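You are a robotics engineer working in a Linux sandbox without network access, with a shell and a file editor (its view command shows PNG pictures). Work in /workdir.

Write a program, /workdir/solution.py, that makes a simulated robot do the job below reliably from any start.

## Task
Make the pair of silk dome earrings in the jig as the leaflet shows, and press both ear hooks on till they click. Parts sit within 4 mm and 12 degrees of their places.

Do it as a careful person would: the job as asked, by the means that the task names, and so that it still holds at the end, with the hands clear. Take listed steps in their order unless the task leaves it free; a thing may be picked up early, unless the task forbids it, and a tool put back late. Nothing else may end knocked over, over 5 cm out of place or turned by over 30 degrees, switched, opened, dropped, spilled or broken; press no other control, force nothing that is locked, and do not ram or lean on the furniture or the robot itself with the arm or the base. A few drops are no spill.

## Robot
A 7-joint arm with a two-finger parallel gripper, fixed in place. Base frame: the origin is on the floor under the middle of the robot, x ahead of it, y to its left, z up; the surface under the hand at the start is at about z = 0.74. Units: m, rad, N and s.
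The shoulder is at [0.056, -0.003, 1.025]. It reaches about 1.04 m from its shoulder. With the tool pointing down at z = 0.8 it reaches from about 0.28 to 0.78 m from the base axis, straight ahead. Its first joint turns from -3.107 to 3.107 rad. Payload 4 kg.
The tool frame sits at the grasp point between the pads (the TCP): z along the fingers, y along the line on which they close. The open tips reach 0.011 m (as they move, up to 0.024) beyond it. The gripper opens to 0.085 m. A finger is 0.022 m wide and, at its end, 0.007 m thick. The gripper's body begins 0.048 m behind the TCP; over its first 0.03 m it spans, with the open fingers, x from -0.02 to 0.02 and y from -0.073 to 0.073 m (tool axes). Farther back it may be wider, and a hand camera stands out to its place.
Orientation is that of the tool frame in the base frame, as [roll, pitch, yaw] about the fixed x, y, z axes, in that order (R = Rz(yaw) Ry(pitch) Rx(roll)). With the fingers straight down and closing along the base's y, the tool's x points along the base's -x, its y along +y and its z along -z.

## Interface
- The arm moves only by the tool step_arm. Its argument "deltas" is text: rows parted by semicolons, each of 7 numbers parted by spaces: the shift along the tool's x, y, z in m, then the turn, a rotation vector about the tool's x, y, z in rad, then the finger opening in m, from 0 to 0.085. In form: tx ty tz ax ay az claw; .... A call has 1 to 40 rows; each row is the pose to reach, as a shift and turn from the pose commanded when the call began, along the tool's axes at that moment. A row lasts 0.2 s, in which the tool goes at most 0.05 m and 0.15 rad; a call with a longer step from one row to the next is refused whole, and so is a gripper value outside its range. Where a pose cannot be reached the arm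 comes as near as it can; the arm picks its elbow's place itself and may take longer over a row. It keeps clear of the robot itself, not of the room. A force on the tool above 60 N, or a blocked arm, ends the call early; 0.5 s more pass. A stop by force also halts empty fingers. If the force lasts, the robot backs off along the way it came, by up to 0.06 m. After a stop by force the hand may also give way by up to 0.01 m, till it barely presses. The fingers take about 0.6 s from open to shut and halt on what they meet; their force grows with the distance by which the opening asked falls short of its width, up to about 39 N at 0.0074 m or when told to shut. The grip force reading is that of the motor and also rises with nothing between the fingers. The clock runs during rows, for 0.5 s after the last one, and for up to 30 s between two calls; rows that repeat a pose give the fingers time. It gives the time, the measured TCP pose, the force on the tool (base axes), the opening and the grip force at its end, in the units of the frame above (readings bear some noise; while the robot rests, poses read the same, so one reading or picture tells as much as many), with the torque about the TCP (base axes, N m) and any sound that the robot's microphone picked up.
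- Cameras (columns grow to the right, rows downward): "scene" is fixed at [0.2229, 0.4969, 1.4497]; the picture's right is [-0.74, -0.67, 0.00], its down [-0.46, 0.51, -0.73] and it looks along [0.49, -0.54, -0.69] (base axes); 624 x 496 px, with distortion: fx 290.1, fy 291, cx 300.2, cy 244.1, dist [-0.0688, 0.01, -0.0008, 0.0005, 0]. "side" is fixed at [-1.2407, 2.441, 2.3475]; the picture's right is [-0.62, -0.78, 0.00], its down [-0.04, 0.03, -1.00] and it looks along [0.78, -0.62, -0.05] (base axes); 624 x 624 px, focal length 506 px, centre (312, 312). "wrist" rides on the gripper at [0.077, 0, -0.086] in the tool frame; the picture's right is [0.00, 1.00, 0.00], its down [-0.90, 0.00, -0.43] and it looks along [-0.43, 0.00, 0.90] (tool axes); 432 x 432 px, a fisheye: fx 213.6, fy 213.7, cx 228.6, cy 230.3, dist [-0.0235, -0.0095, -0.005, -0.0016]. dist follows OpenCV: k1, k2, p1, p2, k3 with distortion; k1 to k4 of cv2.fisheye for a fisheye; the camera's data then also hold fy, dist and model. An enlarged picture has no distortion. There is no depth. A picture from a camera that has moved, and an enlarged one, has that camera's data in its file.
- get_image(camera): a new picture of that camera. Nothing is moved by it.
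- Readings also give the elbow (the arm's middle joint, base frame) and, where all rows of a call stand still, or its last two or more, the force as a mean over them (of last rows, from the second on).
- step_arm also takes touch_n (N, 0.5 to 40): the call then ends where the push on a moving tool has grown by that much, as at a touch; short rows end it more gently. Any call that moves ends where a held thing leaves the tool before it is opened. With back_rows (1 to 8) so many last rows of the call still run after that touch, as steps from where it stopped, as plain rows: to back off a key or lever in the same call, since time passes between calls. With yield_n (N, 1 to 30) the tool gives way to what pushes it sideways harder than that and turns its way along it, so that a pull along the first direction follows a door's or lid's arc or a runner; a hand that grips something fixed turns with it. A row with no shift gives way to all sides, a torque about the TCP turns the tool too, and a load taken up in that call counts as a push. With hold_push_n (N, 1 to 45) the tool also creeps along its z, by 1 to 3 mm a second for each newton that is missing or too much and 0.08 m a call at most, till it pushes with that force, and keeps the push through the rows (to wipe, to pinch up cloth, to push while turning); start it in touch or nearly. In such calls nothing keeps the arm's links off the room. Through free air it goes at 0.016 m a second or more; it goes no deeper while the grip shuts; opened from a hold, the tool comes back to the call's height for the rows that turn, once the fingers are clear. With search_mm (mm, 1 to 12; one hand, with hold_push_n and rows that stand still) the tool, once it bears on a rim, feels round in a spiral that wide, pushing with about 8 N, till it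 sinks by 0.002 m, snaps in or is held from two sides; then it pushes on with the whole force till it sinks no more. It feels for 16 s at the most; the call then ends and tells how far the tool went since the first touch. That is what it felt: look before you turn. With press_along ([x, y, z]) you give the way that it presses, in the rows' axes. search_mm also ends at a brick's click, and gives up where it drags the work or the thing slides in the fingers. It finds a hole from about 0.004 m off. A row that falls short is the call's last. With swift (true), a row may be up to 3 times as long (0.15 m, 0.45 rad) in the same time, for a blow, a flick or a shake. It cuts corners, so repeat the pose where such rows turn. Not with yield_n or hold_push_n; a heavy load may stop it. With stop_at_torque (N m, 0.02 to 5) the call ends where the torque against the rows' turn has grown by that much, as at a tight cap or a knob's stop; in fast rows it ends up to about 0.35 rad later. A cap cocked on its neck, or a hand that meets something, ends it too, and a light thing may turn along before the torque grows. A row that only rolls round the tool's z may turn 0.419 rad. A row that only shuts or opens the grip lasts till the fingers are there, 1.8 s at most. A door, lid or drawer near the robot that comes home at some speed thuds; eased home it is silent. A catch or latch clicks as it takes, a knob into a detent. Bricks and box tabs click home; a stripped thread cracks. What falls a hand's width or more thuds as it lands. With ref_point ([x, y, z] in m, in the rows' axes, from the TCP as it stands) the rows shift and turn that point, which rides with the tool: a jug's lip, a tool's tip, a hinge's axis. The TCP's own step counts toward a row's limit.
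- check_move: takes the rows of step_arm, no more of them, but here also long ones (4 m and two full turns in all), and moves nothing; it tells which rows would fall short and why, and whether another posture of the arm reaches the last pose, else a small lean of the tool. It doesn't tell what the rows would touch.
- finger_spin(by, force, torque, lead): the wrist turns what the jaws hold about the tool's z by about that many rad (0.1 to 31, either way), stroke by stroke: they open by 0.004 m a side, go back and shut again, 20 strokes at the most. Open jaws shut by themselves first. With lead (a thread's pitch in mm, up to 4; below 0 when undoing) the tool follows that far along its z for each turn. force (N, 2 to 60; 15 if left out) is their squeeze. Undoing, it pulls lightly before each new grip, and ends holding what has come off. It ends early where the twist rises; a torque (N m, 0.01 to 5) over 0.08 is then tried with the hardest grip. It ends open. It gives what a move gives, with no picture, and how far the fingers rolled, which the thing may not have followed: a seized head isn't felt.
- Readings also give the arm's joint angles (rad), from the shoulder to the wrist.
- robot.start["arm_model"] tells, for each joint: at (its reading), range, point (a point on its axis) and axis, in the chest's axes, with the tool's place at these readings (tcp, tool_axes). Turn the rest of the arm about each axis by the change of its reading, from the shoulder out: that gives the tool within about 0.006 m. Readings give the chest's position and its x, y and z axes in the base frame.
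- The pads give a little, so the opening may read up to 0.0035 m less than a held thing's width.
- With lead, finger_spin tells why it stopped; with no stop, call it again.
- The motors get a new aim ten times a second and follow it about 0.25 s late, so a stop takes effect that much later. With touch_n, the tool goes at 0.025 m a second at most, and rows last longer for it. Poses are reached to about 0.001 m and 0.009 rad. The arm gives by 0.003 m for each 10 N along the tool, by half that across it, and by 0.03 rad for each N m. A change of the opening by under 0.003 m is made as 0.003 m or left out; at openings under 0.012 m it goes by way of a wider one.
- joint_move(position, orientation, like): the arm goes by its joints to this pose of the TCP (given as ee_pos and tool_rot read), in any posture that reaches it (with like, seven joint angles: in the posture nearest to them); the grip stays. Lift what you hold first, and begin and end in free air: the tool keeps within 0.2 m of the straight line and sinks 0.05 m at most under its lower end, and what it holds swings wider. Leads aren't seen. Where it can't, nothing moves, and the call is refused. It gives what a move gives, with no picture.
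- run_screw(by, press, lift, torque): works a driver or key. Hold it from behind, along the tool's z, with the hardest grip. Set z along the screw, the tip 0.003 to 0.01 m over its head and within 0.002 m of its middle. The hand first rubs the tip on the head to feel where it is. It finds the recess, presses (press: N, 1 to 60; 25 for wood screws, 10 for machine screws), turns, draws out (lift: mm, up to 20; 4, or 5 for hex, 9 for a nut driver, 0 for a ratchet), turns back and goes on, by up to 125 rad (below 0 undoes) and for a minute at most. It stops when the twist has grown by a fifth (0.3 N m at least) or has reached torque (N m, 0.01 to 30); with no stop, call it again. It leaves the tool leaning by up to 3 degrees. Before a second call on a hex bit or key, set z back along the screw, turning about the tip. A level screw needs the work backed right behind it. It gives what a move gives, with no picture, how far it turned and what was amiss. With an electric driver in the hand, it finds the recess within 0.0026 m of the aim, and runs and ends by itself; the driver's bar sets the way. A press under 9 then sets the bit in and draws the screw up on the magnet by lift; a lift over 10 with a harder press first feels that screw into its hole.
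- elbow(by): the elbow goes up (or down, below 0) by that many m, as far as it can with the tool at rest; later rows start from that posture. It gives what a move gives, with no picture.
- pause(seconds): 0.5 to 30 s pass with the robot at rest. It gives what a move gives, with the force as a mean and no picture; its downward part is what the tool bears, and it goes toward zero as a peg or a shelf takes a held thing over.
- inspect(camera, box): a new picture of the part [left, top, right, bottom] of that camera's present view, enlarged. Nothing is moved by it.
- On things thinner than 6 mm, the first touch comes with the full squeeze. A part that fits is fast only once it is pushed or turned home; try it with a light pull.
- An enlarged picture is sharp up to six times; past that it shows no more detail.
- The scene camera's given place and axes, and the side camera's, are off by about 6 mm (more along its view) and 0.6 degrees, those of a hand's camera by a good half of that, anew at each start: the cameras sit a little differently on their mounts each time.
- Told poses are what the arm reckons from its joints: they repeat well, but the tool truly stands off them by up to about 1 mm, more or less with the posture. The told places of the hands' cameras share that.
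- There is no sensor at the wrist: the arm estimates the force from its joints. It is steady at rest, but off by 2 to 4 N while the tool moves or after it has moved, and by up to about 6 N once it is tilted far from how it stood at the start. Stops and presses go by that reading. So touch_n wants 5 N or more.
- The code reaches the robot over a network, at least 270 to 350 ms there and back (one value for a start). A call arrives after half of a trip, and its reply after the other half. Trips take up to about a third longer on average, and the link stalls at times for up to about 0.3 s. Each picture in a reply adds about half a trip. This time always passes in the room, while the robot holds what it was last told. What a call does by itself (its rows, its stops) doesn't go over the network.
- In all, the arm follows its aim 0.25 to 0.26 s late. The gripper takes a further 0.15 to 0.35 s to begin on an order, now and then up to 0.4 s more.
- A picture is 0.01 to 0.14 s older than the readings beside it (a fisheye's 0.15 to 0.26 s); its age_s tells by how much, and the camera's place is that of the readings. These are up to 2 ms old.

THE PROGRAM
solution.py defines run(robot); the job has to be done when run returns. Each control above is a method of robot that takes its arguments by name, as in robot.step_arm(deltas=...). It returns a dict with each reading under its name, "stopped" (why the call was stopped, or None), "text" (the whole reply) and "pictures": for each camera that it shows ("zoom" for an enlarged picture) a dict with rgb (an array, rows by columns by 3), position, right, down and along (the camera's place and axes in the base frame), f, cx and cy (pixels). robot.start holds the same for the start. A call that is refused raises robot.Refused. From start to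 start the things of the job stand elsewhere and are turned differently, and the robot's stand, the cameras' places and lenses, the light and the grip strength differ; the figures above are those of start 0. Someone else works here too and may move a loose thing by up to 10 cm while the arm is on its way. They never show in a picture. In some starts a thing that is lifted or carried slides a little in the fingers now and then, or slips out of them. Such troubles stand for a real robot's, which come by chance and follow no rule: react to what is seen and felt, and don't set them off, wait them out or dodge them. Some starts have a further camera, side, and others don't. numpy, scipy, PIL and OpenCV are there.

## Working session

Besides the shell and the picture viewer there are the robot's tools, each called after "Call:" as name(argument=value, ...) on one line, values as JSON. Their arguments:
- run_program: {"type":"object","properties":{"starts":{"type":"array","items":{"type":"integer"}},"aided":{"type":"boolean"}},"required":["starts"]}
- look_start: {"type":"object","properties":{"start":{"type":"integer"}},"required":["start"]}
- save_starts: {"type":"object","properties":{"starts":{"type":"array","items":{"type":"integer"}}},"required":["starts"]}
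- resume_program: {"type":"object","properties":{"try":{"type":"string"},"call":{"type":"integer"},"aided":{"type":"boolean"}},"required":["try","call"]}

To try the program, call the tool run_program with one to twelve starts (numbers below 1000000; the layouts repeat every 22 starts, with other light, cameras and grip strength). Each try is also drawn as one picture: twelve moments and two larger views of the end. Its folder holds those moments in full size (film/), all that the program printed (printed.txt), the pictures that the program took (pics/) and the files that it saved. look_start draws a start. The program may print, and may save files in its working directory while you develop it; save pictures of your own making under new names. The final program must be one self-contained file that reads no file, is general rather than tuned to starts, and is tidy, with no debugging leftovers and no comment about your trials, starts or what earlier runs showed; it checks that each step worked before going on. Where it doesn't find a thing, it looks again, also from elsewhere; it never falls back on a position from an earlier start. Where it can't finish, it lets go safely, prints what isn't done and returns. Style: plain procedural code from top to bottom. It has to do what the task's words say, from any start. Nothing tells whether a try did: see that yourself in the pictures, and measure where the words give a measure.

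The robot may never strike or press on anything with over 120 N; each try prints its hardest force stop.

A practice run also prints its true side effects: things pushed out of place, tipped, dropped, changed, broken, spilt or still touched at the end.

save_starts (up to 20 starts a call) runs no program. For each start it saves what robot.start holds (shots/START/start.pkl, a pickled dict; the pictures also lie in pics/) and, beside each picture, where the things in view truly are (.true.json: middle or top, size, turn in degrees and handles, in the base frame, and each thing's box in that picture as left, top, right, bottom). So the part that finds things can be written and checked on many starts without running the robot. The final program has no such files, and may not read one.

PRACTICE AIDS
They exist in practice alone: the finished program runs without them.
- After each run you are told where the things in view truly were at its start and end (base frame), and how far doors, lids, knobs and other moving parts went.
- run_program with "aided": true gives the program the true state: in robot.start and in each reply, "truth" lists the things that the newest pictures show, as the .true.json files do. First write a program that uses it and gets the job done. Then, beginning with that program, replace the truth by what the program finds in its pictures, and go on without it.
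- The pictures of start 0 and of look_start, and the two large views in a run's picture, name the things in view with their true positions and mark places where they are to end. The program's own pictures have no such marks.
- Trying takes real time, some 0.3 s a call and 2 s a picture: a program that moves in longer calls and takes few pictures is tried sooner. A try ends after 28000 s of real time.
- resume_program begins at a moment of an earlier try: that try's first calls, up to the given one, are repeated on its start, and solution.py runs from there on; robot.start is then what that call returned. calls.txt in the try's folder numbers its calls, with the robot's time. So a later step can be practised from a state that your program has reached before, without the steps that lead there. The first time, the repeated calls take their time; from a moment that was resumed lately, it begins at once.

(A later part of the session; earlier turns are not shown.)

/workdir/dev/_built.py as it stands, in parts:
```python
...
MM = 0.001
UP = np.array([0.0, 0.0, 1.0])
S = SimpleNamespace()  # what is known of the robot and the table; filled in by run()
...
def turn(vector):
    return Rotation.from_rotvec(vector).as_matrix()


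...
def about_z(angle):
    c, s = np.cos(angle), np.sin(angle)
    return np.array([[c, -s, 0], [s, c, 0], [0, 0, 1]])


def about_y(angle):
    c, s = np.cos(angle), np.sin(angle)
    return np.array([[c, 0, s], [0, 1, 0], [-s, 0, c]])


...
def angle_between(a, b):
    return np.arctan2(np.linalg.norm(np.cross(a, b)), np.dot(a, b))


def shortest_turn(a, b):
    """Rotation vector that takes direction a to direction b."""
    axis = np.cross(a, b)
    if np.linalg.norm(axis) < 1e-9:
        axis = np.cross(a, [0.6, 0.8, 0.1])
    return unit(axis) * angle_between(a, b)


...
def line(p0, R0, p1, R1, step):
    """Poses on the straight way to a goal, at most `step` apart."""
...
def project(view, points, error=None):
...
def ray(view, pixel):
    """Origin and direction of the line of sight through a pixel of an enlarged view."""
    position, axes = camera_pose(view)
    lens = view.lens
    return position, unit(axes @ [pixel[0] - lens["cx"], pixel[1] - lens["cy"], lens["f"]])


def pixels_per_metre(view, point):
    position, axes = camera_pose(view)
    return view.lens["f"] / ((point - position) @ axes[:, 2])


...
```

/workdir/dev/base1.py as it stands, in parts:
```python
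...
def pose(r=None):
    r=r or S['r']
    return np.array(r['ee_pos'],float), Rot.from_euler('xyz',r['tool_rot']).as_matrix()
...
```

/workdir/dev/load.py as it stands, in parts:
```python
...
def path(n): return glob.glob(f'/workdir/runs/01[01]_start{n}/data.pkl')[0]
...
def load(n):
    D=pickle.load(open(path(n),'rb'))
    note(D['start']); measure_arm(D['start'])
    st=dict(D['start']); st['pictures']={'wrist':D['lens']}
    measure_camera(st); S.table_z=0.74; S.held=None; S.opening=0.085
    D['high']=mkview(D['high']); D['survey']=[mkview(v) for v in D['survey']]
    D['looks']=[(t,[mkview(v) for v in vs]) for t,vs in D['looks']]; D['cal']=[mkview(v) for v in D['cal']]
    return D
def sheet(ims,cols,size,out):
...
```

View /workdir/pics/a.png

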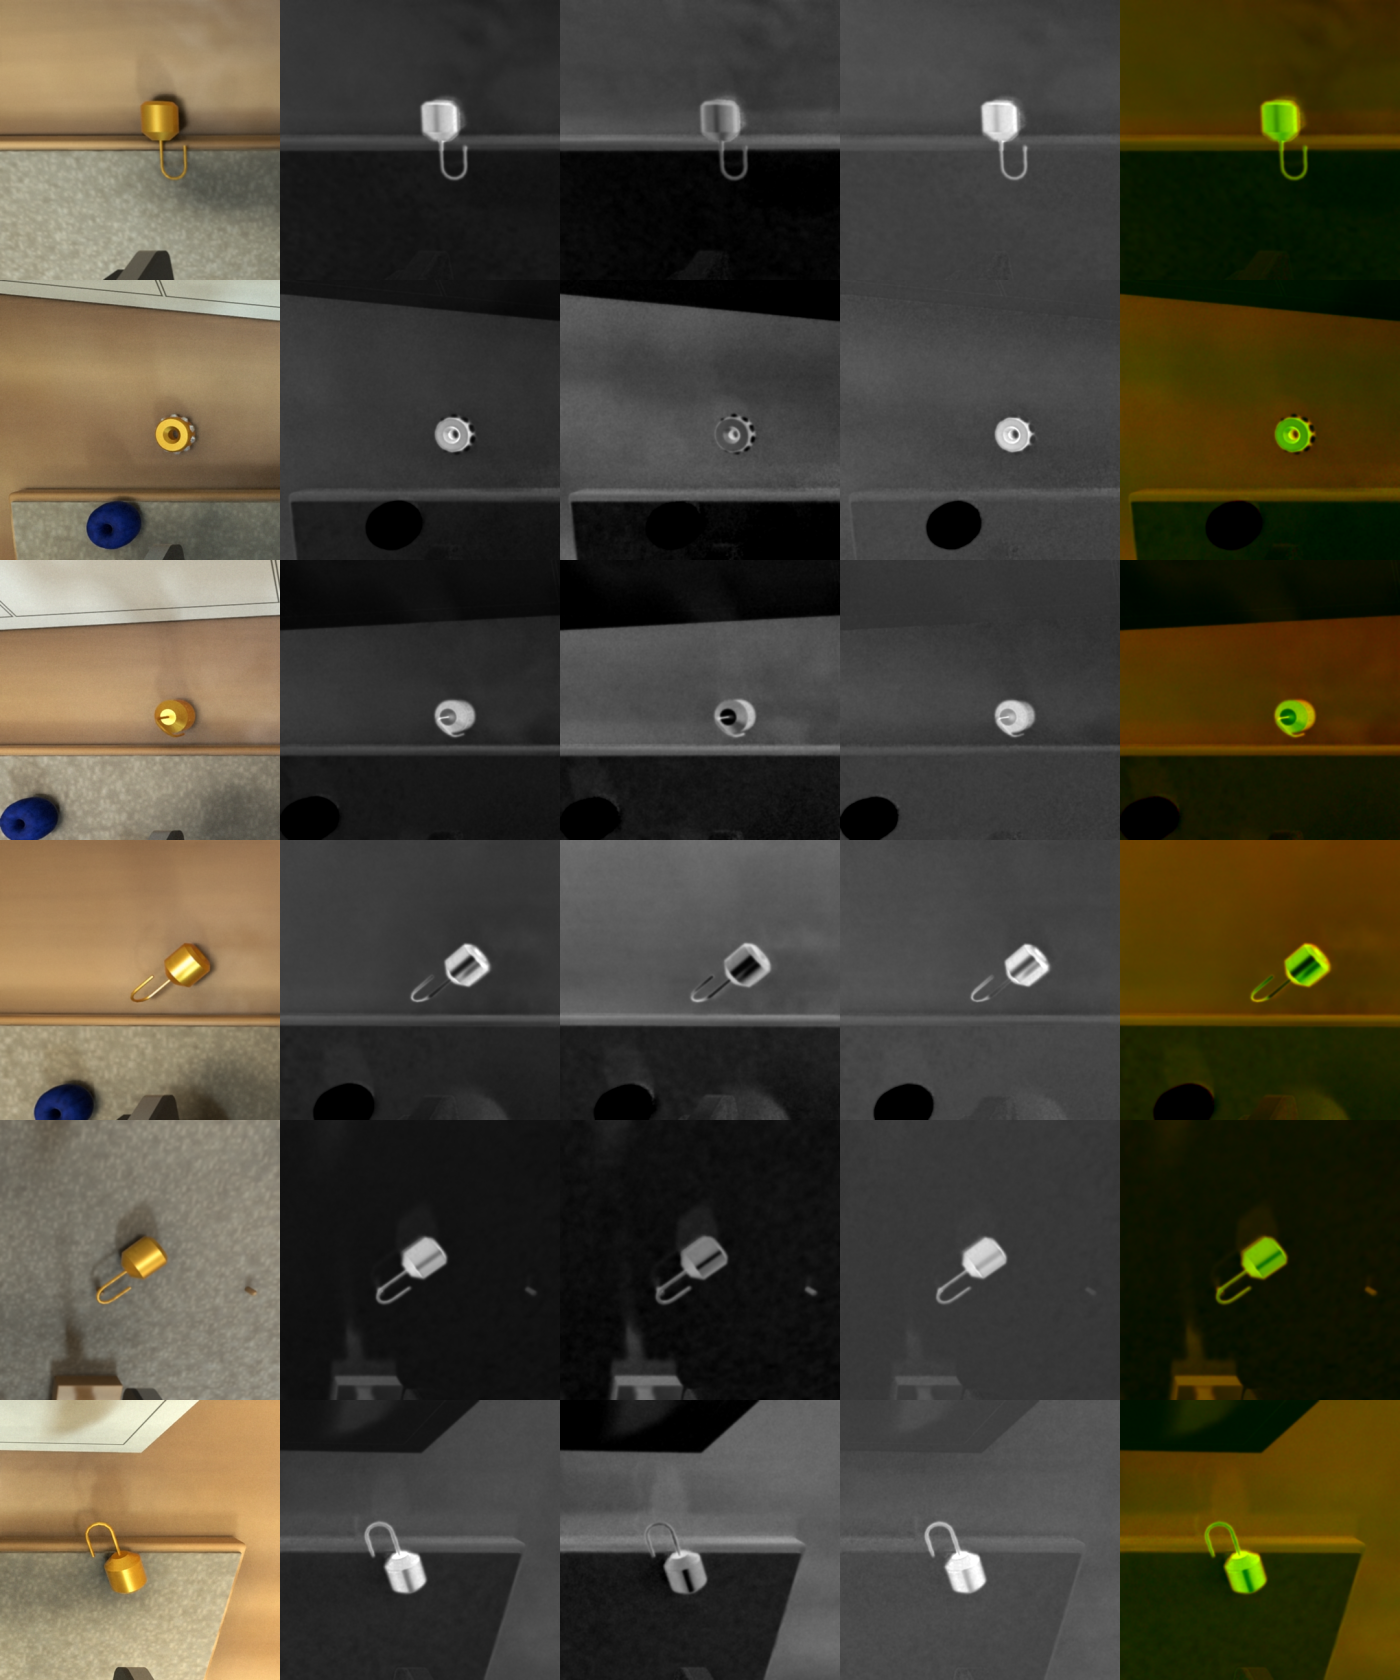

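```bash
cd /workdir && cat > /tmp/a.py <<'EOF'
import sys; sys.path.insert(0,'/workdir/dev')
from load import *
np.set_printoptions(precision=2,suppress=True,linewidth=150)
for n in range(12):
    D=load(n)
    T={t['name']:t for t in D['truth']}
    b=np.array(T['earring board']['centre'])
    def samp(v,P):
        uv=project(v,P).astype(np.float32); im=cv2.GaussianBlur(v.rgb,(0,0),1)
        c=cv2.remap(im,uv[None,:,0],uv[None,:,1],cv2.INTER_LINEAR)[0]; L=np.log(c+8); return c,L[:,0]-L[:,1],L[:,1]-L[:,2]
    rng=np.random.default_rng(0)
    P=b+np.c_[rng.uniform(-.1,.1,500),rng.uniform(-.24,.24,500),np.zeros(500)]
    W=b+np.c_[rng.uniform(-.2,-.14,500),rng.uniform(-.3,.3,500),np.zeros(500)]
    o=[]
    for Q in (P,W):
        c,rg,gb=samp(D['high'],Q); o+=[np.median(c,0).round(),np.percentile(rg,[20,50,80]),np.percentile(gb,[50]),np.percentile(gb-rg,[20,50,80])]
    meds=[]
    for t,vs in D['looks']:
        for v in vs:
            L=np.log(v.rgb[::4,::4]+8); meds.append(np.median(2*L[...,1]-L[...,0]-L[...,2]))
    print(n,*o,np.percentile(meds,[0,50,100]))
print(D['looks'][0][0]); print([t for t in D['truth'] if 'hook' in t['name'] or 'leaf' in t['name'] or 'jig' in t['name']])
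EOF
python /tmp/a.py
```

```text
0 [182. 170. 140.] [0.06 0.06 0.07] [0.19] [0.12 0.12 0.13] [195. 155. 109.] [0.19 0.22 0.24] [0.34] [0.1  0.12 0.15] [0.11 0.12 0.13]
1 [199. 195. 169.] [0.02 0.02 0.03] [0.14] [0.11 0.12 0.12] [213. 179. 131.] [0.13 0.15 0.17] [0.28] [0.1  0.13 0.16] [0.12 0.12 0.14]
2 [228. 213. 168.] [0.06 0.07 0.08] [0.23] [0.16 0.16 0.17] [240. 195. 130.] [0.15 0.19 0.21] [0.36] [0.15 0.19 0.22] [0.15 0.17 0.19]
3 [184. 180. 156.] [0.01 0.02 0.02] [0.14] [0.11 0.12 0.13] [198. 168. 122.] [0.12 0.16 0.18] [0.28] [0.11 0.13 0.16] [0.11 0.13 0.15]
4 [134. 128. 111.] [0.04 0.05 0.06] [0.13] [0.08 0.08 0.09] [145. 118.  87.] [0.17 0.19 0.23] [0.29] [0.05 0.08 0.12] [0.07 0.08 0.09]
5 [183. 172. 151.] [0.05 0.06 0.06] [0.12] [0.06 0.07 0.08] [200. 162. 120.] [0.18 0.2  0.22] [0.3] [0.07 0.1  0.12] [0.06 0.07 0.09]
6 [192. 179. 146.] [0.06 0.06 0.07] [0.19] [0.13 0.13 0.16] [209. 170. 118.] [0.18 0.2  0.21] [0.35] [0.12 0.15 0.18] [0.13 0.14 0.17]
7 [180. 171. 150.] [0.04 0.05 0.05] [0.12] [0.07 0.08 0.09] [197. 161. 119.] [0.17 0.19 0.21] [0.29] [0.06 0.1  0.12] [0.07 0.09 0.1 ]
8 [166. 153. 122.] [0.06 0.07 0.08] [0.2] [0.13 0.14 0.16] [175. 139.  92.] [0.19 0.21 0.22] [0.36] [0.13 0.16 0.19] [0.12 0.14 0.16]
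9 [149. 144. 127.] [0.03 0.04 0.04] [0.12] [0.07 0.08 0.09] [165. 136.  98.] [0.16 0.18 0.2 ] [0.29] [0.06 0.11 0.14] [0.08 0.09 0.11]
10 [161. 153. 127.] [0.04 0.05 0.05] [0.18] [0.12 0.13 0.14] [169. 137.  95.] [0.18 0.2  0.21] [0.34] [0.13 0.15 0.17] [0.11 0.13 0.15]
11 [213. 198. 165.] [0.07 0.07 0.08] [0.17] [0.1  0.11 0.12] [225. 180. 124.] [0.2  0.21 0.23] [0.33] [0.11 0.13 0.16] [0.1  0.12 0.13]
{'name': 'ear hook', 'centre': [0.718, -0.118, 0.757], 'size': [0.016, 0.014, 0.029], 'yaw': 141.0, 'tilt': 90, 'foot_top_z': [0.748, 0.766]}
[{'name': 'earring jig', 'centre': [0.533, 0.077, 0.762], 'size': [0.15, 0.064, 0.023], 'yaw': -176.0, 'tilt': 0, 'foot_top_z': [0.751, 0.774]}, {'name': 'ear hook', 'centre': [0.667, -0.095, 0.757], 'size': [0.016, 0.014, 0.029], 'yaw': -140.0, 'tilt': 90, 'foot_top_z': [0.748, 0.766]}, {'name': 'ear hook', 'centre': [0.718, -0.118, 0.757], 'size': [0.016, 0.014, 0.029], 'yaw': 141.0, 'tilt': 90, 'foot_top_z': [0.748, 0.766]}, {'name': 'earring leaflet', 'centre': [0.918, 0.1, 0.873], 'size': [0.42, 0.193, 0.265], 'yaw': -92.0, 'tilt': 0, 'foot_top_z': [0.74, 1.005]}]
```

```bash
cd /workdir && cat > dev/src/15_parts.py <<'EOF'

# ---------------------------------------------------------------- the parts
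# A part's frame has its origin in the middle of the foot and z along the pin; lengths here are in mm.

def rings(*profile):
    """Points on a body of revolution, from (height, radius) pairs."""
    angles = np.linspace(0, 2 * np.pi, 32, endpoint=False)
    return MM * np.array([(r * np.cos(a), r * np.sin(a), h) for h, r in profile for a in angles])


def block(half_x, half_y, bottom, top):
    return MM * np.array([(x, y, z) for x in (-half_x, half_x) for y in (-half_y, half_y) for z in (bottom, top)])


def balls(*profile):
    """Spheres (x, y, z, radius) on the axis, from (height, radius) pairs."""
    return MM * np.array([(0, 0, h, r) for h, r in profile])


def shaft(bottom):
    return rings((bottom, 1.25), (62, 1.25), (64, 0.5))


BEND = np.linspace(np.pi, 0, 7)
HOOK_WIRE = MM * np.array([(0, 0, h) for h in (15, 17, 19, 21, 23)]
                          + [(4.2 + 4.2 * np.cos(a), 0, 24.4 + 4.2 * np.sin(a)) for a in BEND]
                          + [(8.4, 0, h) for h in (23, 21, 19, 17)])

KINDS = {
    "pin": SimpleNamespace(
        colour="gold", height=64 * MM, middle=24 * MM,
        pieces=[rings((16, 3), (19.5, 4), (30, 4)), shaft(30)],
        wire=None, spheres=balls((4.5, 4.5), (11, 4.5), (20, 4), (27, 4), (35, 2), (44, 2), (53, 2), (62, 2))),
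    "dome": SimpleNamespace(
        colour="teal", height=20.3 * MM, middle=9 * MM,
        pieces=[rings(*[(2.3 + 18 * np.sin(a), 18 * np.cos(a)) for a in np.linspace(0.1, 1.5, 9)])],
        wire=rings((18, 8.7)), spheres=np.vstack([balls((10, 10)), np.c_[rings((6, 12))[::4], np.full(8, 6 * MM)]])),
    "spacer": SimpleNamespace(
        colour="gold", height=8 * MM, middle=4 * MM,
        pieces=[rings((0, 6.7), (8, 6.7))],
        wire=None, spheres=np.c_[rings((4, 3.6))[::4], np.full(8, 4 * MM)]),
    "bead": SimpleNamespace(
        colour="blue", height=14 * MM, middle=7 * MM,
        pieces=[rings((0, 5.8), (1.2, 7), (3.5, 8), (7, 8.4), (10.5, 8), (12.8, 7), (14, 5.8))],
        wire=None, spheres=np.c_[rings((7, 1.4))[::8], np.full(4, 7 * MM)]),
    "hook": SimpleNamespace(
        colour="gold", height=29 * MM, middle=6.5 * MM,
        pieces=[rings((0, 5), (1.5, 6.5), (10.5, 6.5), (13, 3))],
        wire=HOOK_WIRE, spheres=np.vstack([balls((6.5, 6.5)), np.c_[HOOK_WIRE[1::2], np.full(8, MM)]])),
}
EOF
cat > dev/src/40_vision.py <<'EOF'

# ---------------------------------------------------------------- colours and outlines

def tints(rgb):
    """Red over green and green over blue, on a log scale, and both zero on the board's grey mat."""
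    level = np.log(rgb + 8)
    return level[..., 0] - level[..., 1] - S.cast[0], level[..., 1] - level[..., 2] - S.cast[1]


def colour_maps(rgb):
    """For each colour of the job, a map that goes from 0 outside to 1 inside."""
    red, green = tints(cv2.GaussianBlur(rgb, (0, 0), 0.8))
    maps = {"gold": np.minimum((green - red) / 0.44, (red + 0.35) / 0.2),
            "teal": np.minimum(-red / 0.7, (green + 0.55) / 0.2),
            "blue": -green / 0.7,
            "brown": red / 0.2,
            "dark": 1.6 - 2.2 * rgb[..., 0] / np.percentile(rgb[::4, ::4, 0], 60)}
    return {name: np.clip(values, 0, 1).astype(np.float32) for name, values in maps.items()}


def colour_map(view, colour):
    if not view.maps:
        view.maps = colour_maps(view.rgb)
    return view.maps[colour]


def sample(image, pixels):
    pixels = pixels.astype(np.float32)
    return cv2.remap(image, pixels[..., 0], pixels[..., 1], cv2.INTER_LINEAR)


def disc(diameter):
    return cv2.getStructuringElement(cv2.MORPH_ELLIPSE, (int(diameter) // 2 * 2 + 1,) * 2)


def placed(points, part):
    return points @ part.R.T + part.c


def outline(view, pieces, part):
    """Points (in the part's frame) on the outline of convex pieces, and the outward normals in the picture."""
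    hulls, points, normals, owner = [], [], [], []
    for index, piece in enumerate(pieces):
        pixels = project(view, placed(piece, part))
        loop = cv2.convexHull(pixels.astype(np.float32), returnPoints=False)[:, 0]
        loop = np.r_[loop, loop[0]]
        sides = np.diff(pixels[loop], axis=0)
        along = np.r_[0, np.cumsum(np.linalg.norm(sides, axis=1))]
        at = np.arange(0.5, along[-1], max(4.0, along[-1] / 120))
        tangents = sides[np.searchsorted(along, at) - 1]
        points.append(np.column_stack([np.interp(at, along, piece[loop, k]) for k in range(3)]))
        normals.append(tangents[:, ::-1] * [1, -1] / np.linalg.norm(tangents, axis=1)[:, None])
        owner.append(np.full(len(at), index))
        hulls.append(pixels[loop].astype(np.float32))
    points, normals, owner = np.vstack(points), np.vstack(normals), np.concatenate(owner)
    free = [all(cv2.pointPolygonTest(hull, tuple(pixel), True) < -1 for k, hull in enumerate(hulls) if k != own)
            for pixel, own in zip(project(view, placed(points, part)), owner)]
    return points[free], normals[free]


def centre_line(view, wire, part):
    """The points of a wire and its normals in the picture."""
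    tangents = np.gradient(project(view, placed(wire, part)), axis=0)
    return wire, tangents[:, ::-1] * [1, -1] / np.maximum(np.linalg.norm(tangents, axis=1), 1e-6)[:, None]


def seek(view, image, points, normals, part, reach, thin):
    """Looks along each normal for the nearest edge, or for the middle of a thin line."""
    pixels = project(view, placed(points, part))
    seen = np.all((pixels > 3) & (pixels < np.array(image.shape[::-1]) - 4), axis=1)
    points, normals, pixels = points[seen], normals[seen], pixels[seen]
    if not seen.any():
        return SimpleNamespace(view=view, points=points, normals=normals, pixels=pixels, shift=np.zeros(0), count=0)
    scale = pixels_per_metre(view, part.c)
    offsets = np.arange(-int(reach * scale) - 2, int(reach * scale) + 3, 1.0)

    def at(more):
        return sample(image, pixels[:, None] + (offsets + more)[:, None] * normals[:, None])

    flank = 1.2 * MM * scale
    response = (at(-1) + at(0) + at(1)) / 3 - np.maximum(at(-flank), at(flank)) if thin else at(-1.5) - at(1.5)
    weighted = response * np.exp(-(offsets / offsets[-1]) ** 2)
    best = np.argmax(weighted[:, 1:-1], axis=1) + 1
    before, peak, after = (response[np.arange(len(best)), best + k] for k in (-1, 0, 1))
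    shift = offsets[best] + np.clip((after - before) / np.maximum(2 * (2 * peak - before - after), 1e-3), -1, 1)
    ok = peak > 0.2
    return SimpleNamespace(view=view, points=points[ok], normals=normals[ok], count=len(ok), shift=shift[ok] / scale,
                           pixels=(pixels + shift[:, None] * normals)[ok])


def edges(views, shape, part, reach):
    """What the pictures show near the outline of a shape at the part's pose."""
    found = []
    for view in views:
        found.append(seek(view, colour_map(view, shape.colour), *outline(view, shape.pieces, part), part, reach, False))
        if shape.wire is not None:
            found.append(seek(view, colour_map(view, "gold"), *centre_line(view, shape.wire, part), part, reach, True))
    return found


def misses(found, part, error=None):
    """Distances, in pixels, between found edges and the outline at a pose."""
    return np.concatenate([np.sum((project(e.view, placed(e.points, part), error) - e.pixels) * e.normals, axis=1)
                           for e in found])


def moved(part, change, pivot):
    """The part shifted by change[:3] and turned by change[3:] about a point of its axis."""
    R = turn(change[3:]) @ part.R
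    return SimpleNamespace(kind=part.kind, R=R, c=part.c + change[:3] + pivot * (part.R[:, 2] - R[:, 2]))


def fit(views, part, shape=None, reach=3 * MM, play=(0.02, 0.02, 0.02, 1, 1, 1)):
    """Fits a part's pose to pictures. `play` is how far it may be from the given pose, in shift and turn.

    The result's `match` is the share of its outline that the pictures confirm.
    """
    shape = shape or KINDS[part.kind]
    change, play = np.zeros(6), np.array(play)
    for width in (reach, reach, max(reach / 2, MM), 1.2 * MM, 0.8 * MM):
        found = edges(views, shape, moved(part, change, shape.middle), width)
        if sum(len(e.points) for e in found) < 10:
            break
        soft = max(1.0, 0.25 * width * pixels_per_metre(views[0], part.c))

        def residuals(x):
            off = misses(found, moved(part, x, shape.middle)) / soft
            return np.r_[soft * np.sign(off) * np.sqrt(np.log1p(off ** 2)), 3 * x / play]

        change = least_squares(residuals, change, x_scale=[MM] * 3 + [0.1] * 3, max_nfev=8).x
    result = moved(part, change, shape.middle)
    found = edges(views, shape, result, 0.8 * MM)
    result.match = sum(np.exp(-(e.shift / (0.5 * MM)) ** 2).sum() for e in found) / max(sum(e.count for e in found), 1)
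    return result


def crossing(rays):
    """The point nearest to several lines of sight."""
    flats = [np.eye(3) - np.outer(d, d) for _, d in rays]
    return np.linalg.solve(sum(flats), sum(F @ origin for F, (origin, _) in zip(flats, rays)))


def core(view, colour, near, within):
    """The middle pixel of the thickest patch of a colour near a point, or None."""
    scale = pixels_per_metre(view, near)
    mask = cv2.morphologyEx((colour_map(view, colour) > 0.5).astype(np.uint8), cv2.MORPH_CLOSE, disc(2.5 * MM * scale))
    depth = cv2.distanceTransform(ndimage.binary_fill_holes(mask).astype(np.uint8), cv2.DIST_L2, 5) / scale
    peaks = np.argwhere((depth == ndimage.maximum_filter(depth, int(14 * MM * scale))) & (depth > 2.8 * MM))[:, ::-1]
    gaps = np.linalg.norm(peaks - project(view, near), axis=1)
    if not len(peaks) or gaps.min() > within * scale:
        return None
    column, row = peaks[np.argmin(gaps)]
    patches = ndimage.label(depth > 0.8 * depth[row, column])[0]
    return np.argwhere(patches == patches[row, column]).mean(axis=0)[::-1]


def with_axis(axis):
    return turn(shortest_turn(UP, axis))


def guesses(views, kind, middle):
    """Orientations from which to start fitting a part whose middle is known."""
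    shape = KINDS[kind]
    headings = np.linspace(0, 2 * np.pi, 36, endpoint=False)
    if kind in ("spacer", "bead"):
        return [np.eye(3)] + [about_z(a) @ about_y(np.pi / 2) for a in headings[:18:4]]
    if kind == "dome":
        return [np.eye(3), about_y(np.pi)]
    marks = HOOK_WIRE if kind == "hook" else MM * np.outer(np.arange(34, 64, 3), UP)
    axes = [about_z(a) @ about_y(lean) for lean in np.radians(np.arange(0, 121, 8)) for a in headings]
    options = np.array([R @ about_z(a) for R in axes for a in headings[::2 if kind == "hook" else 36]])
    points = (middle + (marks - shape.middle * UP) @ options.transpose(0, 2, 1)).reshape(-1, 3)
    score = 0
    for view in views:
        scale = pixels_per_metre(view, middle)
        thin = cv2.morphologyEx(colour_map(view, "gold"), cv2.MORPH_TOPHAT, disc(5 * MM * scale))
        thin = cv2.GaussianBlur(cv2.dilate(thin, disc(1.5 * MM * scale)), (0, 0), MM * scale)
        score = score + sample(thin, project(view, points).reshape(len(options), -1, 2)).mean(axis=1)
    return options[np.argsort(-score)[:3]]


def recognise(views, colour, near, within=0.025):
    """The part of a colour that two pictures show near a point, or None."""
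    cores = [core(view, colour, near, within) for view in views]
    if any(pixel is None for pixel in cores):
        return None
    middle = crossing([ray(view, pixel) for view, pixel in zip(views, cores)])
    tries = [fit(views, SimpleNamespace(kind=kind, R=R, c=middle - shape.middle * R[:, 2]))
             for kind, shape in KINDS.items() if shape.colour == colour for R in guesses(views, kind, middle)]
    return max(tries, key=lambda part: part.match)
EOF
cat >> dev/load.py <<'EOF'
np.set_printoptions(precision=2,suppress=True,linewidth=170)
def setcast(D):
    S.cast=(0,0); b=np.array([t for t in D['truth'] if t['name']=='earring board'][0]['centre'])
    g=np.stack(np.meshgrid(np.linspace(-.1,.1,20),np.linspace(-.24,.24,40),[0]),-1).reshape(-1,3)+b
    r,gn=tints(sample(D['high'].rgb,project(D['high'],g)[None]))
    S.cast=(float(np.median(r)),float(np.median(gn)))
def draw(view,part,shape=None,crop=None,size=300):
    shape=shape or KINDS[part.kind]
    c=project(view,part.c+part.R[:,2]*shape.height*0.45)[0]; h=(crop or max(shape.height*0.62,0.024 if part.kind=='dome' else 0.013))*pixels_per_metre(view,part.c)
    s=size/(2*h); M=np.array([[s,0,size/2-s*c[0]],[0,s,size/2-s*c[1]]])
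    im=cv2.warpAffine(view.rgb,M,(size,size),flags=cv2.INTER_CUBIC).clip(0,255).astype(np.uint8)
    pts=outline(view,shape.pieces,part)[0]
    if shape.wire is not None: pts=np.vstack([pts,shape.wire])
    for u in project(view,placed(pts,part)):
        u=M@np.r_[u,1]; cv2.circle(im,(int(u[0]*16),int(u[1]*16)),18,(255,0,255),-1,cv2.LINE_AA,4)
    cv2.putText(im,f"{part.kind} {getattr(part,'match',0):.2f} {np.degrees(angle_between(part.R[:,2],UP)):.0f}",(3,14),0,0.5,(255,255,255),1,cv2.LINE_AA)
    return im
def colour_of(name): return 'teal' if 'dome' in name else 'blue' if 'bead' in name else 'gold'
EOF
cat > /tmp/a.py <<'EOF'
import sys,time; sys.path.insert(0,'/workdir/dev')
from load import *
ims=[]
for n in (1,8):
    D=load(n); setcast(D)
    for t,vs in D['looks']:
        if 'jig' in t['name']: continue
        t0=time.time(); p=recognise(vs,colour_of(t['name']),np.array(t['centre']))
        if p is None: print('none',t); continue
        print(n,t['name'],p.kind,round(p.match,2),(p.c+p.R[:,2]*KINDS[p.kind].height/2-t['centre'])*1000,t['tilt'],round(np.degrees(angle_between(p.R[:,2],UP))),round(time.time()-t0,1))
        ims.append(draw(vs[0],p))
sheet(ims,5,300,'/workdir/pics/a.png')
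EOF
python /tmp/a.py
```

```text
1 stone spacer spacer 0.44 [3.62 0.76 1.78] 0 92 0.5
1 silk bead bead 0.89 [3.61 0.41 0.46] 0 2 0.2
1 pearl drop pin pin 0.73 [3.39 0.32 0.77] 0 0 0.5
1 silk dome dome 0.77 [3.54 0.16 1.45] 0 1 0.1
1 stone spacer hook 0.49 [5.81 2.6  7.88] 0 29 0.5
1 ear hook hook 0.79 [ 4.69 -0.29  0.65] 90 94 0.5
1 ear hook hook 0.65 [4.01 1.38 0.93] 72 69 0.5
none {'name': 'silk dome', 'centre': [0.644, 0.104, 0.761], 'size': [0.036, 0.036, 0.02], 'yaw': -129.0, 'tilt': 0, 'foot_top_z': [0.751, 0.771]}
1 pearl drop pin pin 0.7 [ 3.66 -0.08  0.86] 0 1 0.5
1 silk bead bead 0.86 [3.71 0.01 0.75] 0 1 0.2
8 silk dome dome 0.79 [ 4.87 -1.31  4.35] 0 1 0.1
8 ear hook hook 0.77 [ 4.24 -2.41  2.85] 90 89 0.5
8 pearl drop pin pin 0.74 [ 5.13 -1.6   2.97] 0 1 0.5
8 stone spacer spacer 0.5 [ 4.74 -1.72  2.41] 0 13 0.5
8 silk bead bead 0.98 [ 4.96 -1.26  3.35] 0 3 0.2
8 silk dome dome 0.9 [ 4.7  -1.34  3.27] 0 1 0.1
8 stone spacer hook 0.48 [ 7.1   0.92 10.51] 0 29 0.5
8 silk bead bead 0.98 [ 4.77 -1.02  2.87] 0 2 0.2
8 ear hook hook 0.79 [ 3.88 -1.3   3.49] 90 94 0.5
8 pearl drop pin pin 0.75 [ 5.   -0.76  3.6 ] 0 0 0.5
```

View /workdir/pics/a.png

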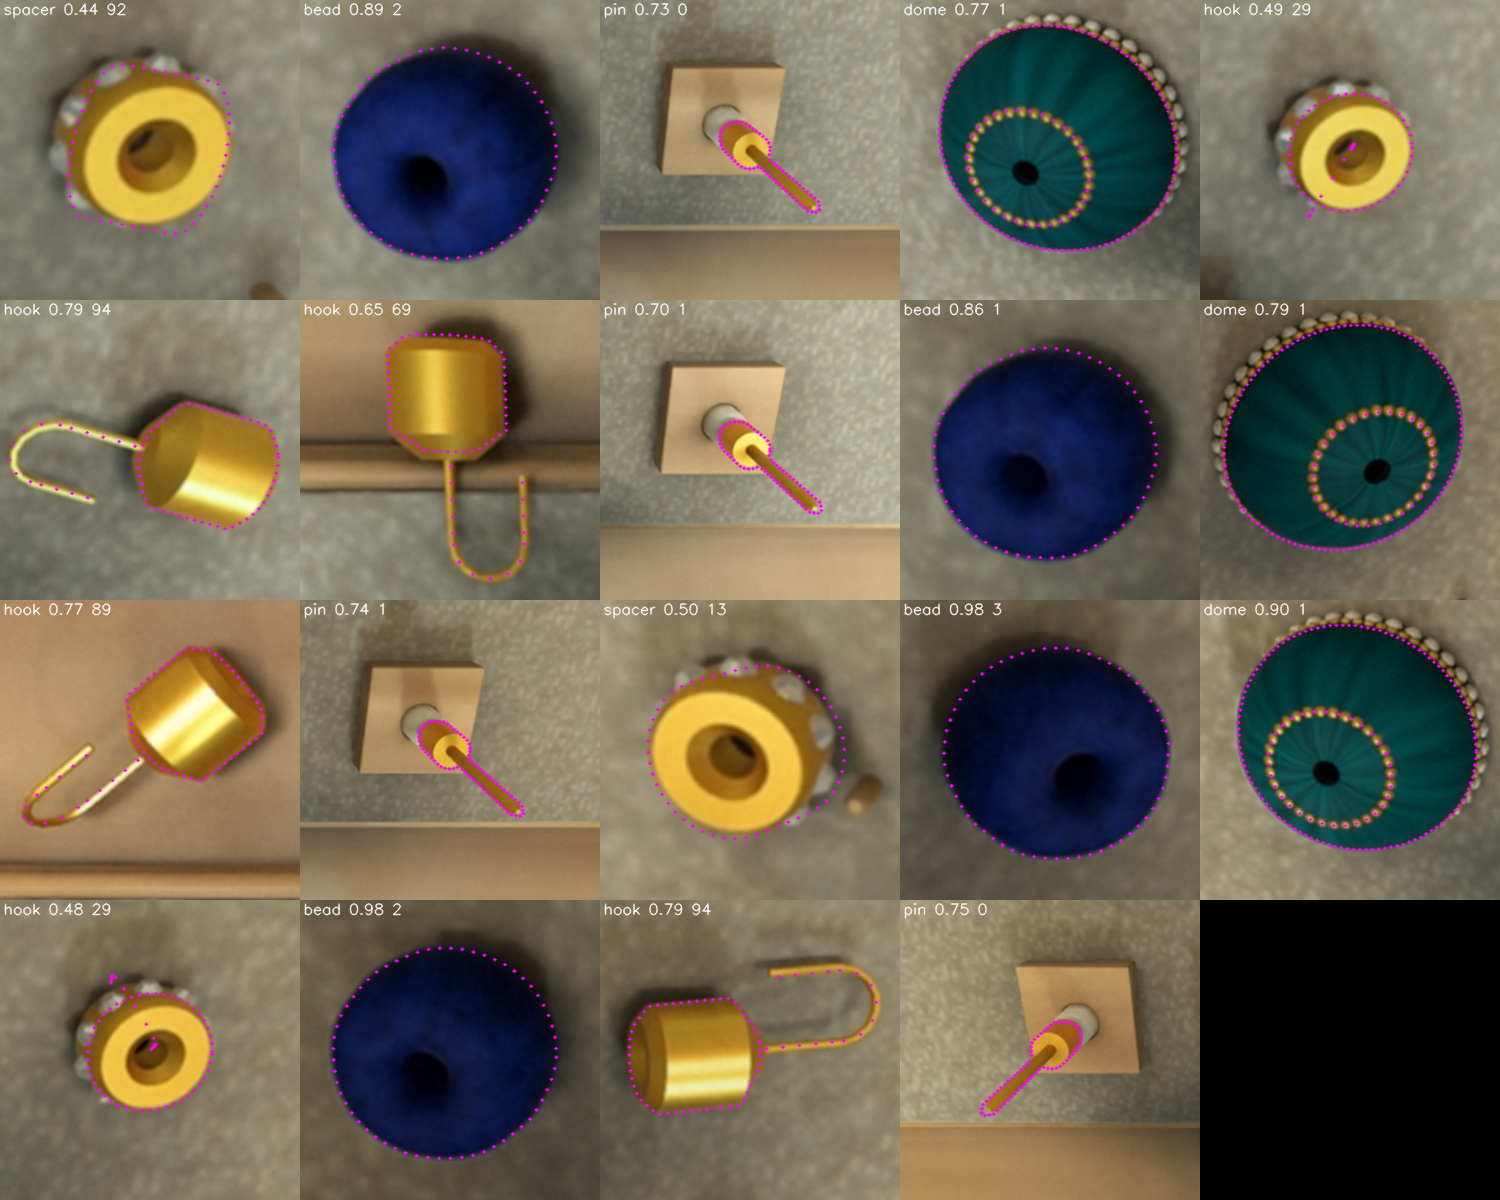

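```bash
cd /workdir && cat >> dev/src/40_vision.py <<'EOF'


def solve_mount(pairs, pins):
    """Finds the error of the camera's mount from pairs of pictures of one pin; returns the misfit left."""
    shape = KINDS["pin"]
    pin = SimpleNamespace(kind="pin", c=np.mean([p.c for p in pins], axis=0),
                          R=with_axis(np.mean([p.R[:, 2] for p in pins], axis=0)))
    pins = [SimpleNamespace(kind="pin", c=p.c, R=with_axis(p.R[:, 2])) for p in pins]
    for _ in range(3):
        found = [e for views, own in zip(pairs, pins) for e in edges(views, shape, own, 1.5 * MM)]

        def residuals(x):
            return np.r_[misses(found, moved(pin, x[:6], 0), x[6:]), x[5], x[6:9] / 0.002, x[9:] / 0.003]

        x = least_squares(residuals, np.r_[np.zeros(6), S.mount_error], loss="soft_l1", x_scale=([MM] * 3 + [0.01] * 3) * 2).x
        pin, S.mount_error = moved(pin, x[:6], 0), x[6:]
        pins = [pin] * len(pairs)
    return max(np.linalg.norm(fit(views, pin).c + fit(views, pin).R[:, 2] * 0.04 - placed(0.04 * UP, pin)) for views in pairs)
EOF
cat > /tmp/a.py <<'EOF'
import sys,time; sys.path.insert(0,'/workdir/dev')
from load import *
out={}
for n in range(12):
    D=load(n); setcast(D); t0=time.time()
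    pairs=[D['cal'][i:i+2] for i in range(0,len(D['cal']),2)]
    pins=[recognise(vs,'gold',D['calpin']) for vs in pairs]
    print(n,[(p.kind,round(float(p.match),2)) for p in pins],end=' ')
    e=solve_mount(pairs,pins); out[n]=S.mount_error.copy()
    print(round(e*1000,2),S.mount_error*1000,round(time.time()-t0,1))
    print('    ',[(lambda p:(p.c+p.R[:,2]*KINDS[p.kind].height/2-t['centre'])*1000)(recognise(vs,colour_of(t['name']),np.array(t['centre']),0.1)) for t,vs in D['looks'] if 'bead' in t['name'] or 'pin' in t['name']])
pickle.dump(out,open('/workdir/dev/mount.pkl','wb'))
EOF
python /tmp/a.py | sed 's/array//g'
```

```text
0 [('pin', 0.82), ('pin', 0.67), ('pin', 0.83), ('pin', 0.68), ('pin', 0.79)] 0.63 [-2.64  2.02  4.32 -4.03  1.69 -3.83] 3.0
     [([0.12, 0.75, 0.51]), ([0.16, 0.96, 0.27]), ([0.19, 1.02, 0.43]), ([-0.22,  0.72,  0.71])]Traceback (most recent call last):
  File "/tmp/a.py", line 8, in <module>
    print(n,[(p.kind,round(float(p.match),2)) for p in pins],end=' ')
              ^^^^^^
AttributeError: 'NoneType' object has no attribute 'kind'
```

```bash
cd /workdir && cat > /tmp/a.py <<'EOF'
import sys,time; sys.path.insert(0,'/workdir/dev')
from load import *
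D=load(1); setcast(D)
print([core(v,'gold',D['calpin'],0.025) for v in D['cal']])
sheet([v.rgb for v in D['cal'][:5]]+[colour_map(v,'gold')*255 for v in D['cal'][:5]]+[v.rgb for v in D['cal'][5:]]+[colour_map(v,'gold')*255 for v in D['cal'][5:]],5,280,'/workdir/pics/a.png')
EOF
python /tmp/a.py | sed 's/array//g'
```

```text
[([191.23, 196.41]), ([254.23, 199.51]), ([254.8 , 215.62]), None, ([188.54, 190.98]), ([256.99, 193.51]), ([250.92, 216.41]), ([177.73, 210.51]), ([185.15, 202.27]), ([250.05, 206.39])]
```

View /workdir/pics/a.png

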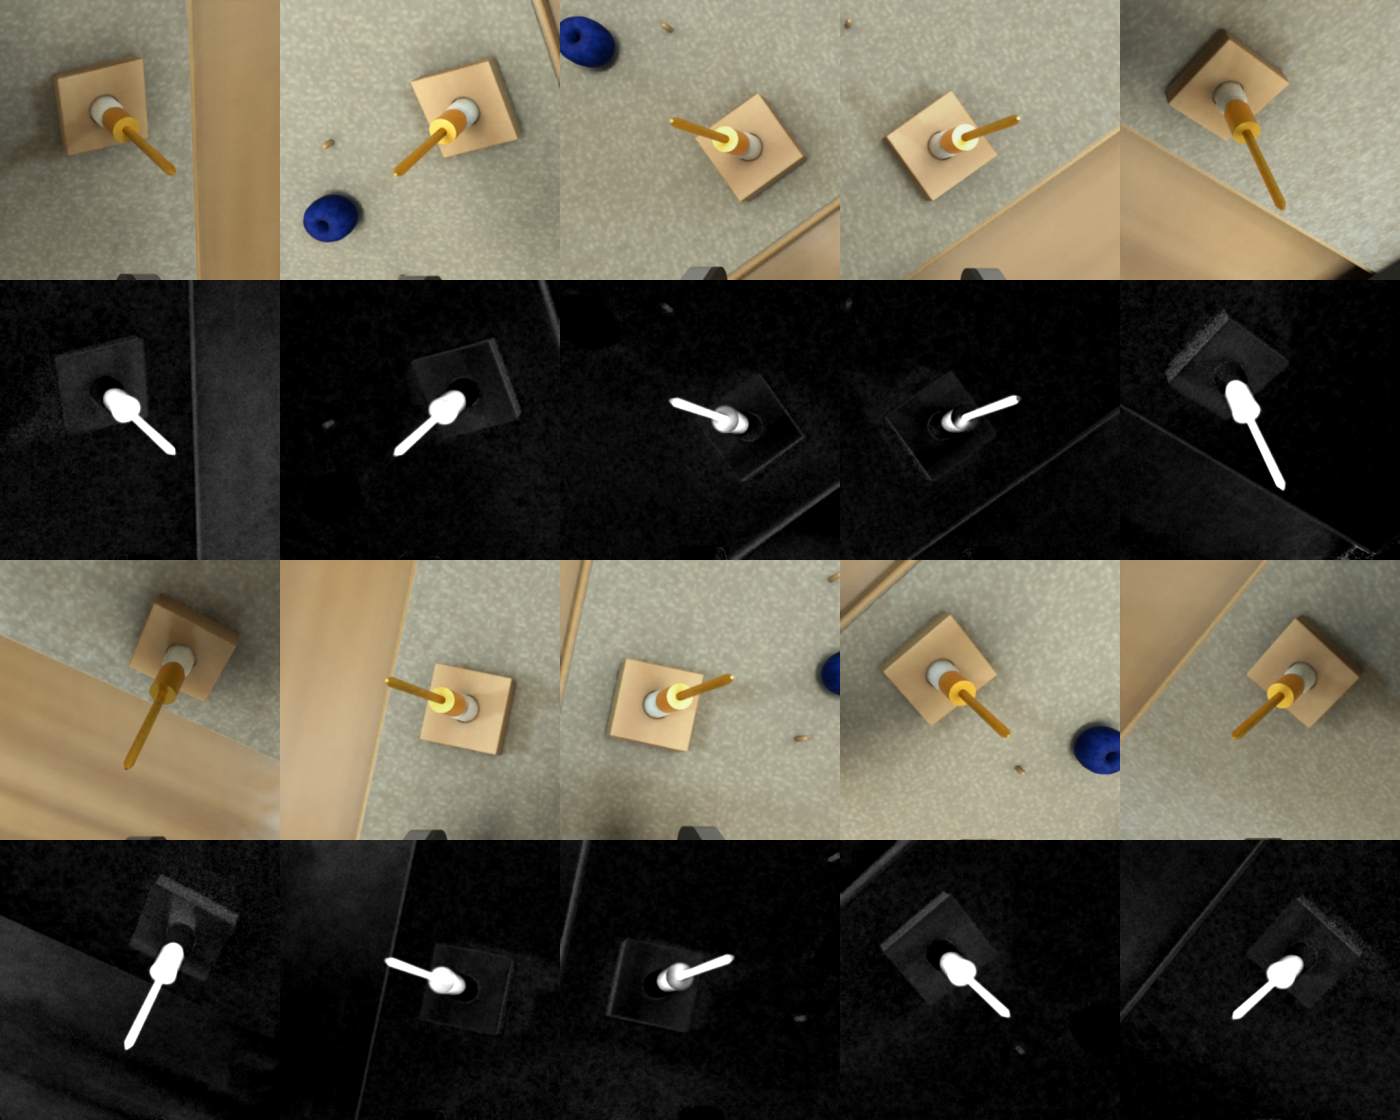

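```bash
cd /workdir && cat > /tmp/a.py <<'EOF'
import sys,time; sys.path.insert(0,'/workdir/dev')
from load import *
ims=[]
for n in range(12):
    D=load(n); setcast(D)
    vs=[v for t,vv in D['looks'] for v in vv]+D['cal']+D['survey']+[D['high']]
    cnt=[(cv2.GaussianBlur(v.rgb,(0,0),0.8)[...,1]>246).sum() for v in vs]
    o=np.argsort(cnt)[::-1][:3]; print(n,[cnt[i] for i in o],[np.median(vs[i].rgb[vs[i].rgb[...,1]>246],0) for i in o if cnt[i]])
    for i in o[:2]:
        im=vs[i].rgb.copy(); im[cv2.GaussianBlur(im,(0,0),0.8)[...,1]>246]=(255,0,255); ims.append(im)
sheet(ims,6,220,'/workdir/pics/a.png')
EOF
python /tmp/a.py | sed 's/array//g;s/np.int64//g'
```

```text
0 [(3238), (1339), (684)] [([247., 247., 226.], dtype=float32), ([253., 251., 229.], dtype=float32), ([251. , 250. , 165.5], dtype=float32)]
1 [(3658), (2400), (2192)] [([242., 250., 244.], dtype=float32), ([237., 248., 237.], dtype=float32), ([247., 254., 250.], dtype=float32)]
2 [(15637), (12074), (8027)] [([255., 254., 232.], dtype=float32), ([255., 255., 233.], dtype=float32), ([255., 255., 234.], dtype=float32)]
3 [(9671), (1870), (1472)] [([249., 254., 248.], dtype=float32), ([244., 250., 243.], dtype=float32), ([255., 253., 210.], dtype=float32)]
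4 [(621), (382), (252)] [([255., 251., 219.], dtype=float32), ([255., 255., 160.], dtype=float32), ([255., 255., 138.], dtype=float32)]
5 [(11097), (9232), (5547)] [([255., 255., 253.], dtype=float32), ([255., 254., 242.], dtype=float32), ([255., 255., 232.], dtype=float32)]
6 [(4311), (1310), (1195)] [([248., 249., 229.], dtype=float32), ([250., 249., 227.], dtype=float32), ([254., 255., 211.], dtype=float32)]
7 [(12264), (1342), (992)] [([255., 255., 253.], dtype=float32), ([248., 249., 238.], dtype=float32), ([255., 255., 172.], dtype=float32)]
8 [(373), (317), (256)] [([255., 251., 193.], dtype=float32), ([255., 251., 136.], dtype=float32), ([252., 248., 181.], dtype=float32)]
9 [(472), (253), (248)] [([252., 250., 215.], dtype=float32), ([253., 251., 189.], dtype=float32), ([253., 251., 221.], dtype=float32)]
10 [(5120), (703), (680)] [([246., 249., 224.], dtype=float32), ([255., 255., 152.], dtype=float32), ([249., 250., 224.], dtype=float32)]
11 [(11319), (10992), (8720)] [([255., 255., 218.], dtype=float32), ([255., 255., 253.], dtype=float32), ([255., 255., 243.], dtype=float32)]
```

View /workdir/pics/a.png

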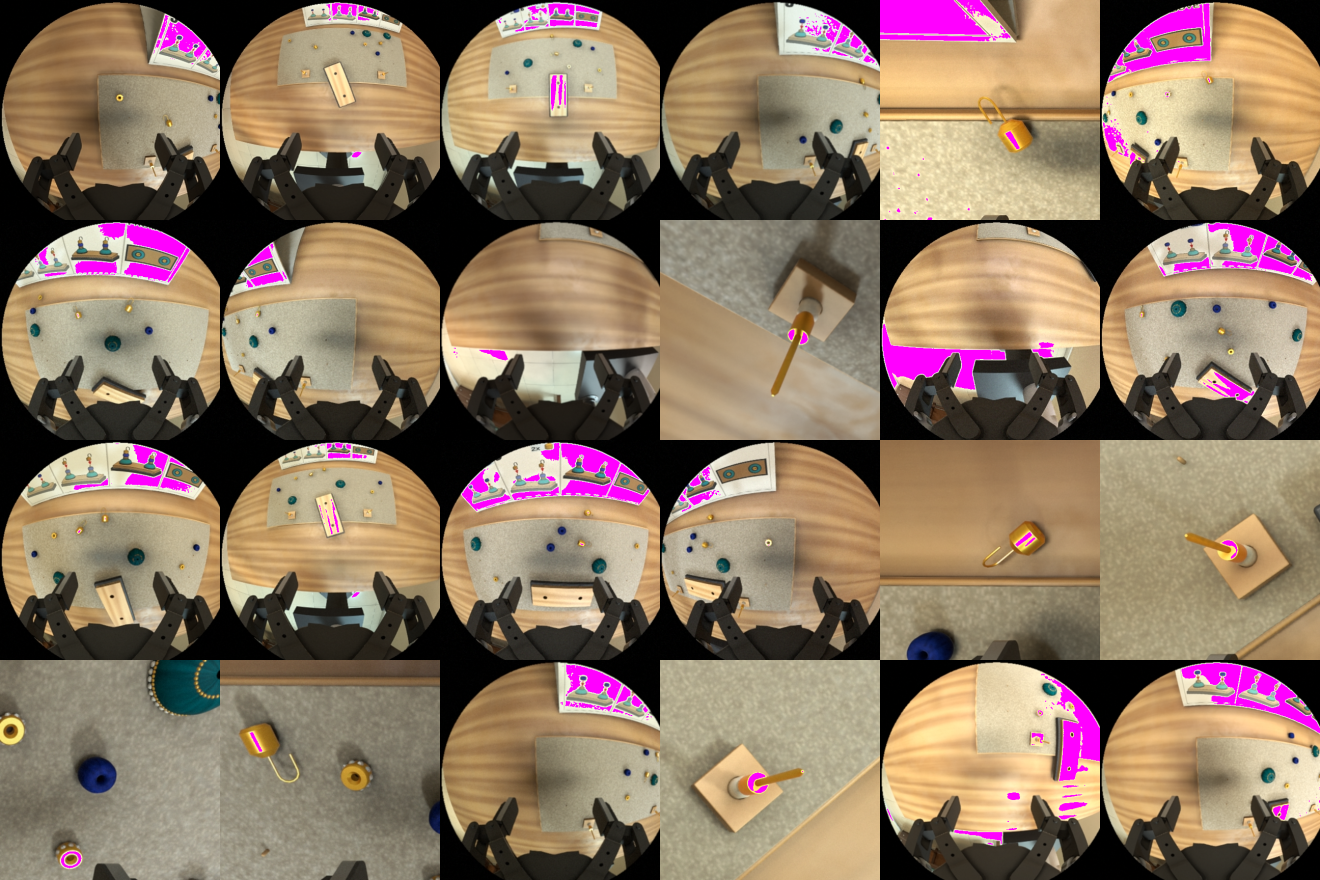

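```bash
cd /workdir && python - <<'EOF'
import re
s=open('dev/src/40_vision.py').read()
old=s[s.index('def colour_maps'):s.index('def colour_map(')]
new='''def colour_maps(rgb):
    """For each colour of the job, a map that goes from 0 outside to 1 inside."""
    smooth = cv2.GaussianBlur(rgb, (0, 0), 0.8)
    red, green = tints(smooth)
    red = np.where(smooth[..., 0] > 248, np.maximum(red, 0.1), red)
    maps = {"gold": np.minimum((green - red) / 0.5, (red + 0.35) / 0.2),
            "teal": np.minimum(-red / 0.7, (green + 0.55) / 0.2),
            "blue": -green / 0.7,
            "brown": red / 0.2,
            "dark": 1.6 - 2.2 * smooth[..., 0] / np.percentile(rgb[::4, ::4, 0], 60)}
    maps = {name: np.clip(values, 0, 1).astype(np.float32) for name, values in maps.items()}
    # A burnt-out patch that is bordered by gold is a glint on gold.
    glints, count = ndimage.label((smooth[..., 0] > 240) & (smooth[..., 1] > 232))
    borders = cv2.dilate(glints.astype(np.float32), disc(5)).astype(int) * (glints == 0)
    share = np.bincount(borders.ravel(), maps["gold"].ravel(), count + 1) / (np.bincount(borders.ravel(), None, count + 1) + 1)
    maps["gold"][(glints > 0) & (share[glints] > 0.4)] = 1
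    return maps


'''
open('dev/src/40_vision.py','w').write(s.replace(old,new))
EOF
cat > dev/calib_all.py <<'EOF'
import sys,time; sys.path.insert(0,'/workdir/dev')
from load import *
out={}
for n in range(12):
    D=load(n); setcast(D); t0=time.time()
    pairs=[D['cal'][i:i+2] for i in range(0,len(D['cal']),2)]
    pins=[recognise(vs,'gold',D['calpin']) for vs in pairs]
    print(n,[(p.kind,round(float(p.match),2)) for p in pins],end=' ')
    e=solve_mount(pairs,pins); out[n]=S.mount_error.copy()
    print(round(e*1000,2),S.mount_error*1000,round(time.time()-t0,1))
    print('    ',[(lambda p:(p.c+p.R[:,2]*KINDS[p.kind].height/2-t['centre'])*1000)(recognise(vs,colour_of(t['name']),np.array(t['centre']),0.1)) for t,vs in D['looks'] if 'bead' in t['name'] or 'pin' in t['name']])
pickle.dump(out,open('/workdir/dev/mount.pkl','wb'))
EOF
python dev/calib_all.py | sed 's/array//g'
```

```text
0 [('pin', 0.8), ('pin', 0.64), ('pin', 0.81), ('pin', 0.67), ('pin', 0.77)] 0.73 [-2.59  2.03  4.34 -3.87  1.3  -3.95] 3.2
     [([0.12, 0.78, 0.34]), ([0.16, 0.98, 0.25]), ([0.18, 1.04, 0.41]), ([-0.21,  0.71,  0.58])]Traceback (most recent call last):
  File "/workdir/dev/calib_all.py", line 8, in <module>
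    print(n,[(p.kind,round(float(p.match),2)) for p in pins],end=' ')
              ^^^^^^
AttributeError: 'NoneType' object has no attribute 'kind'
```

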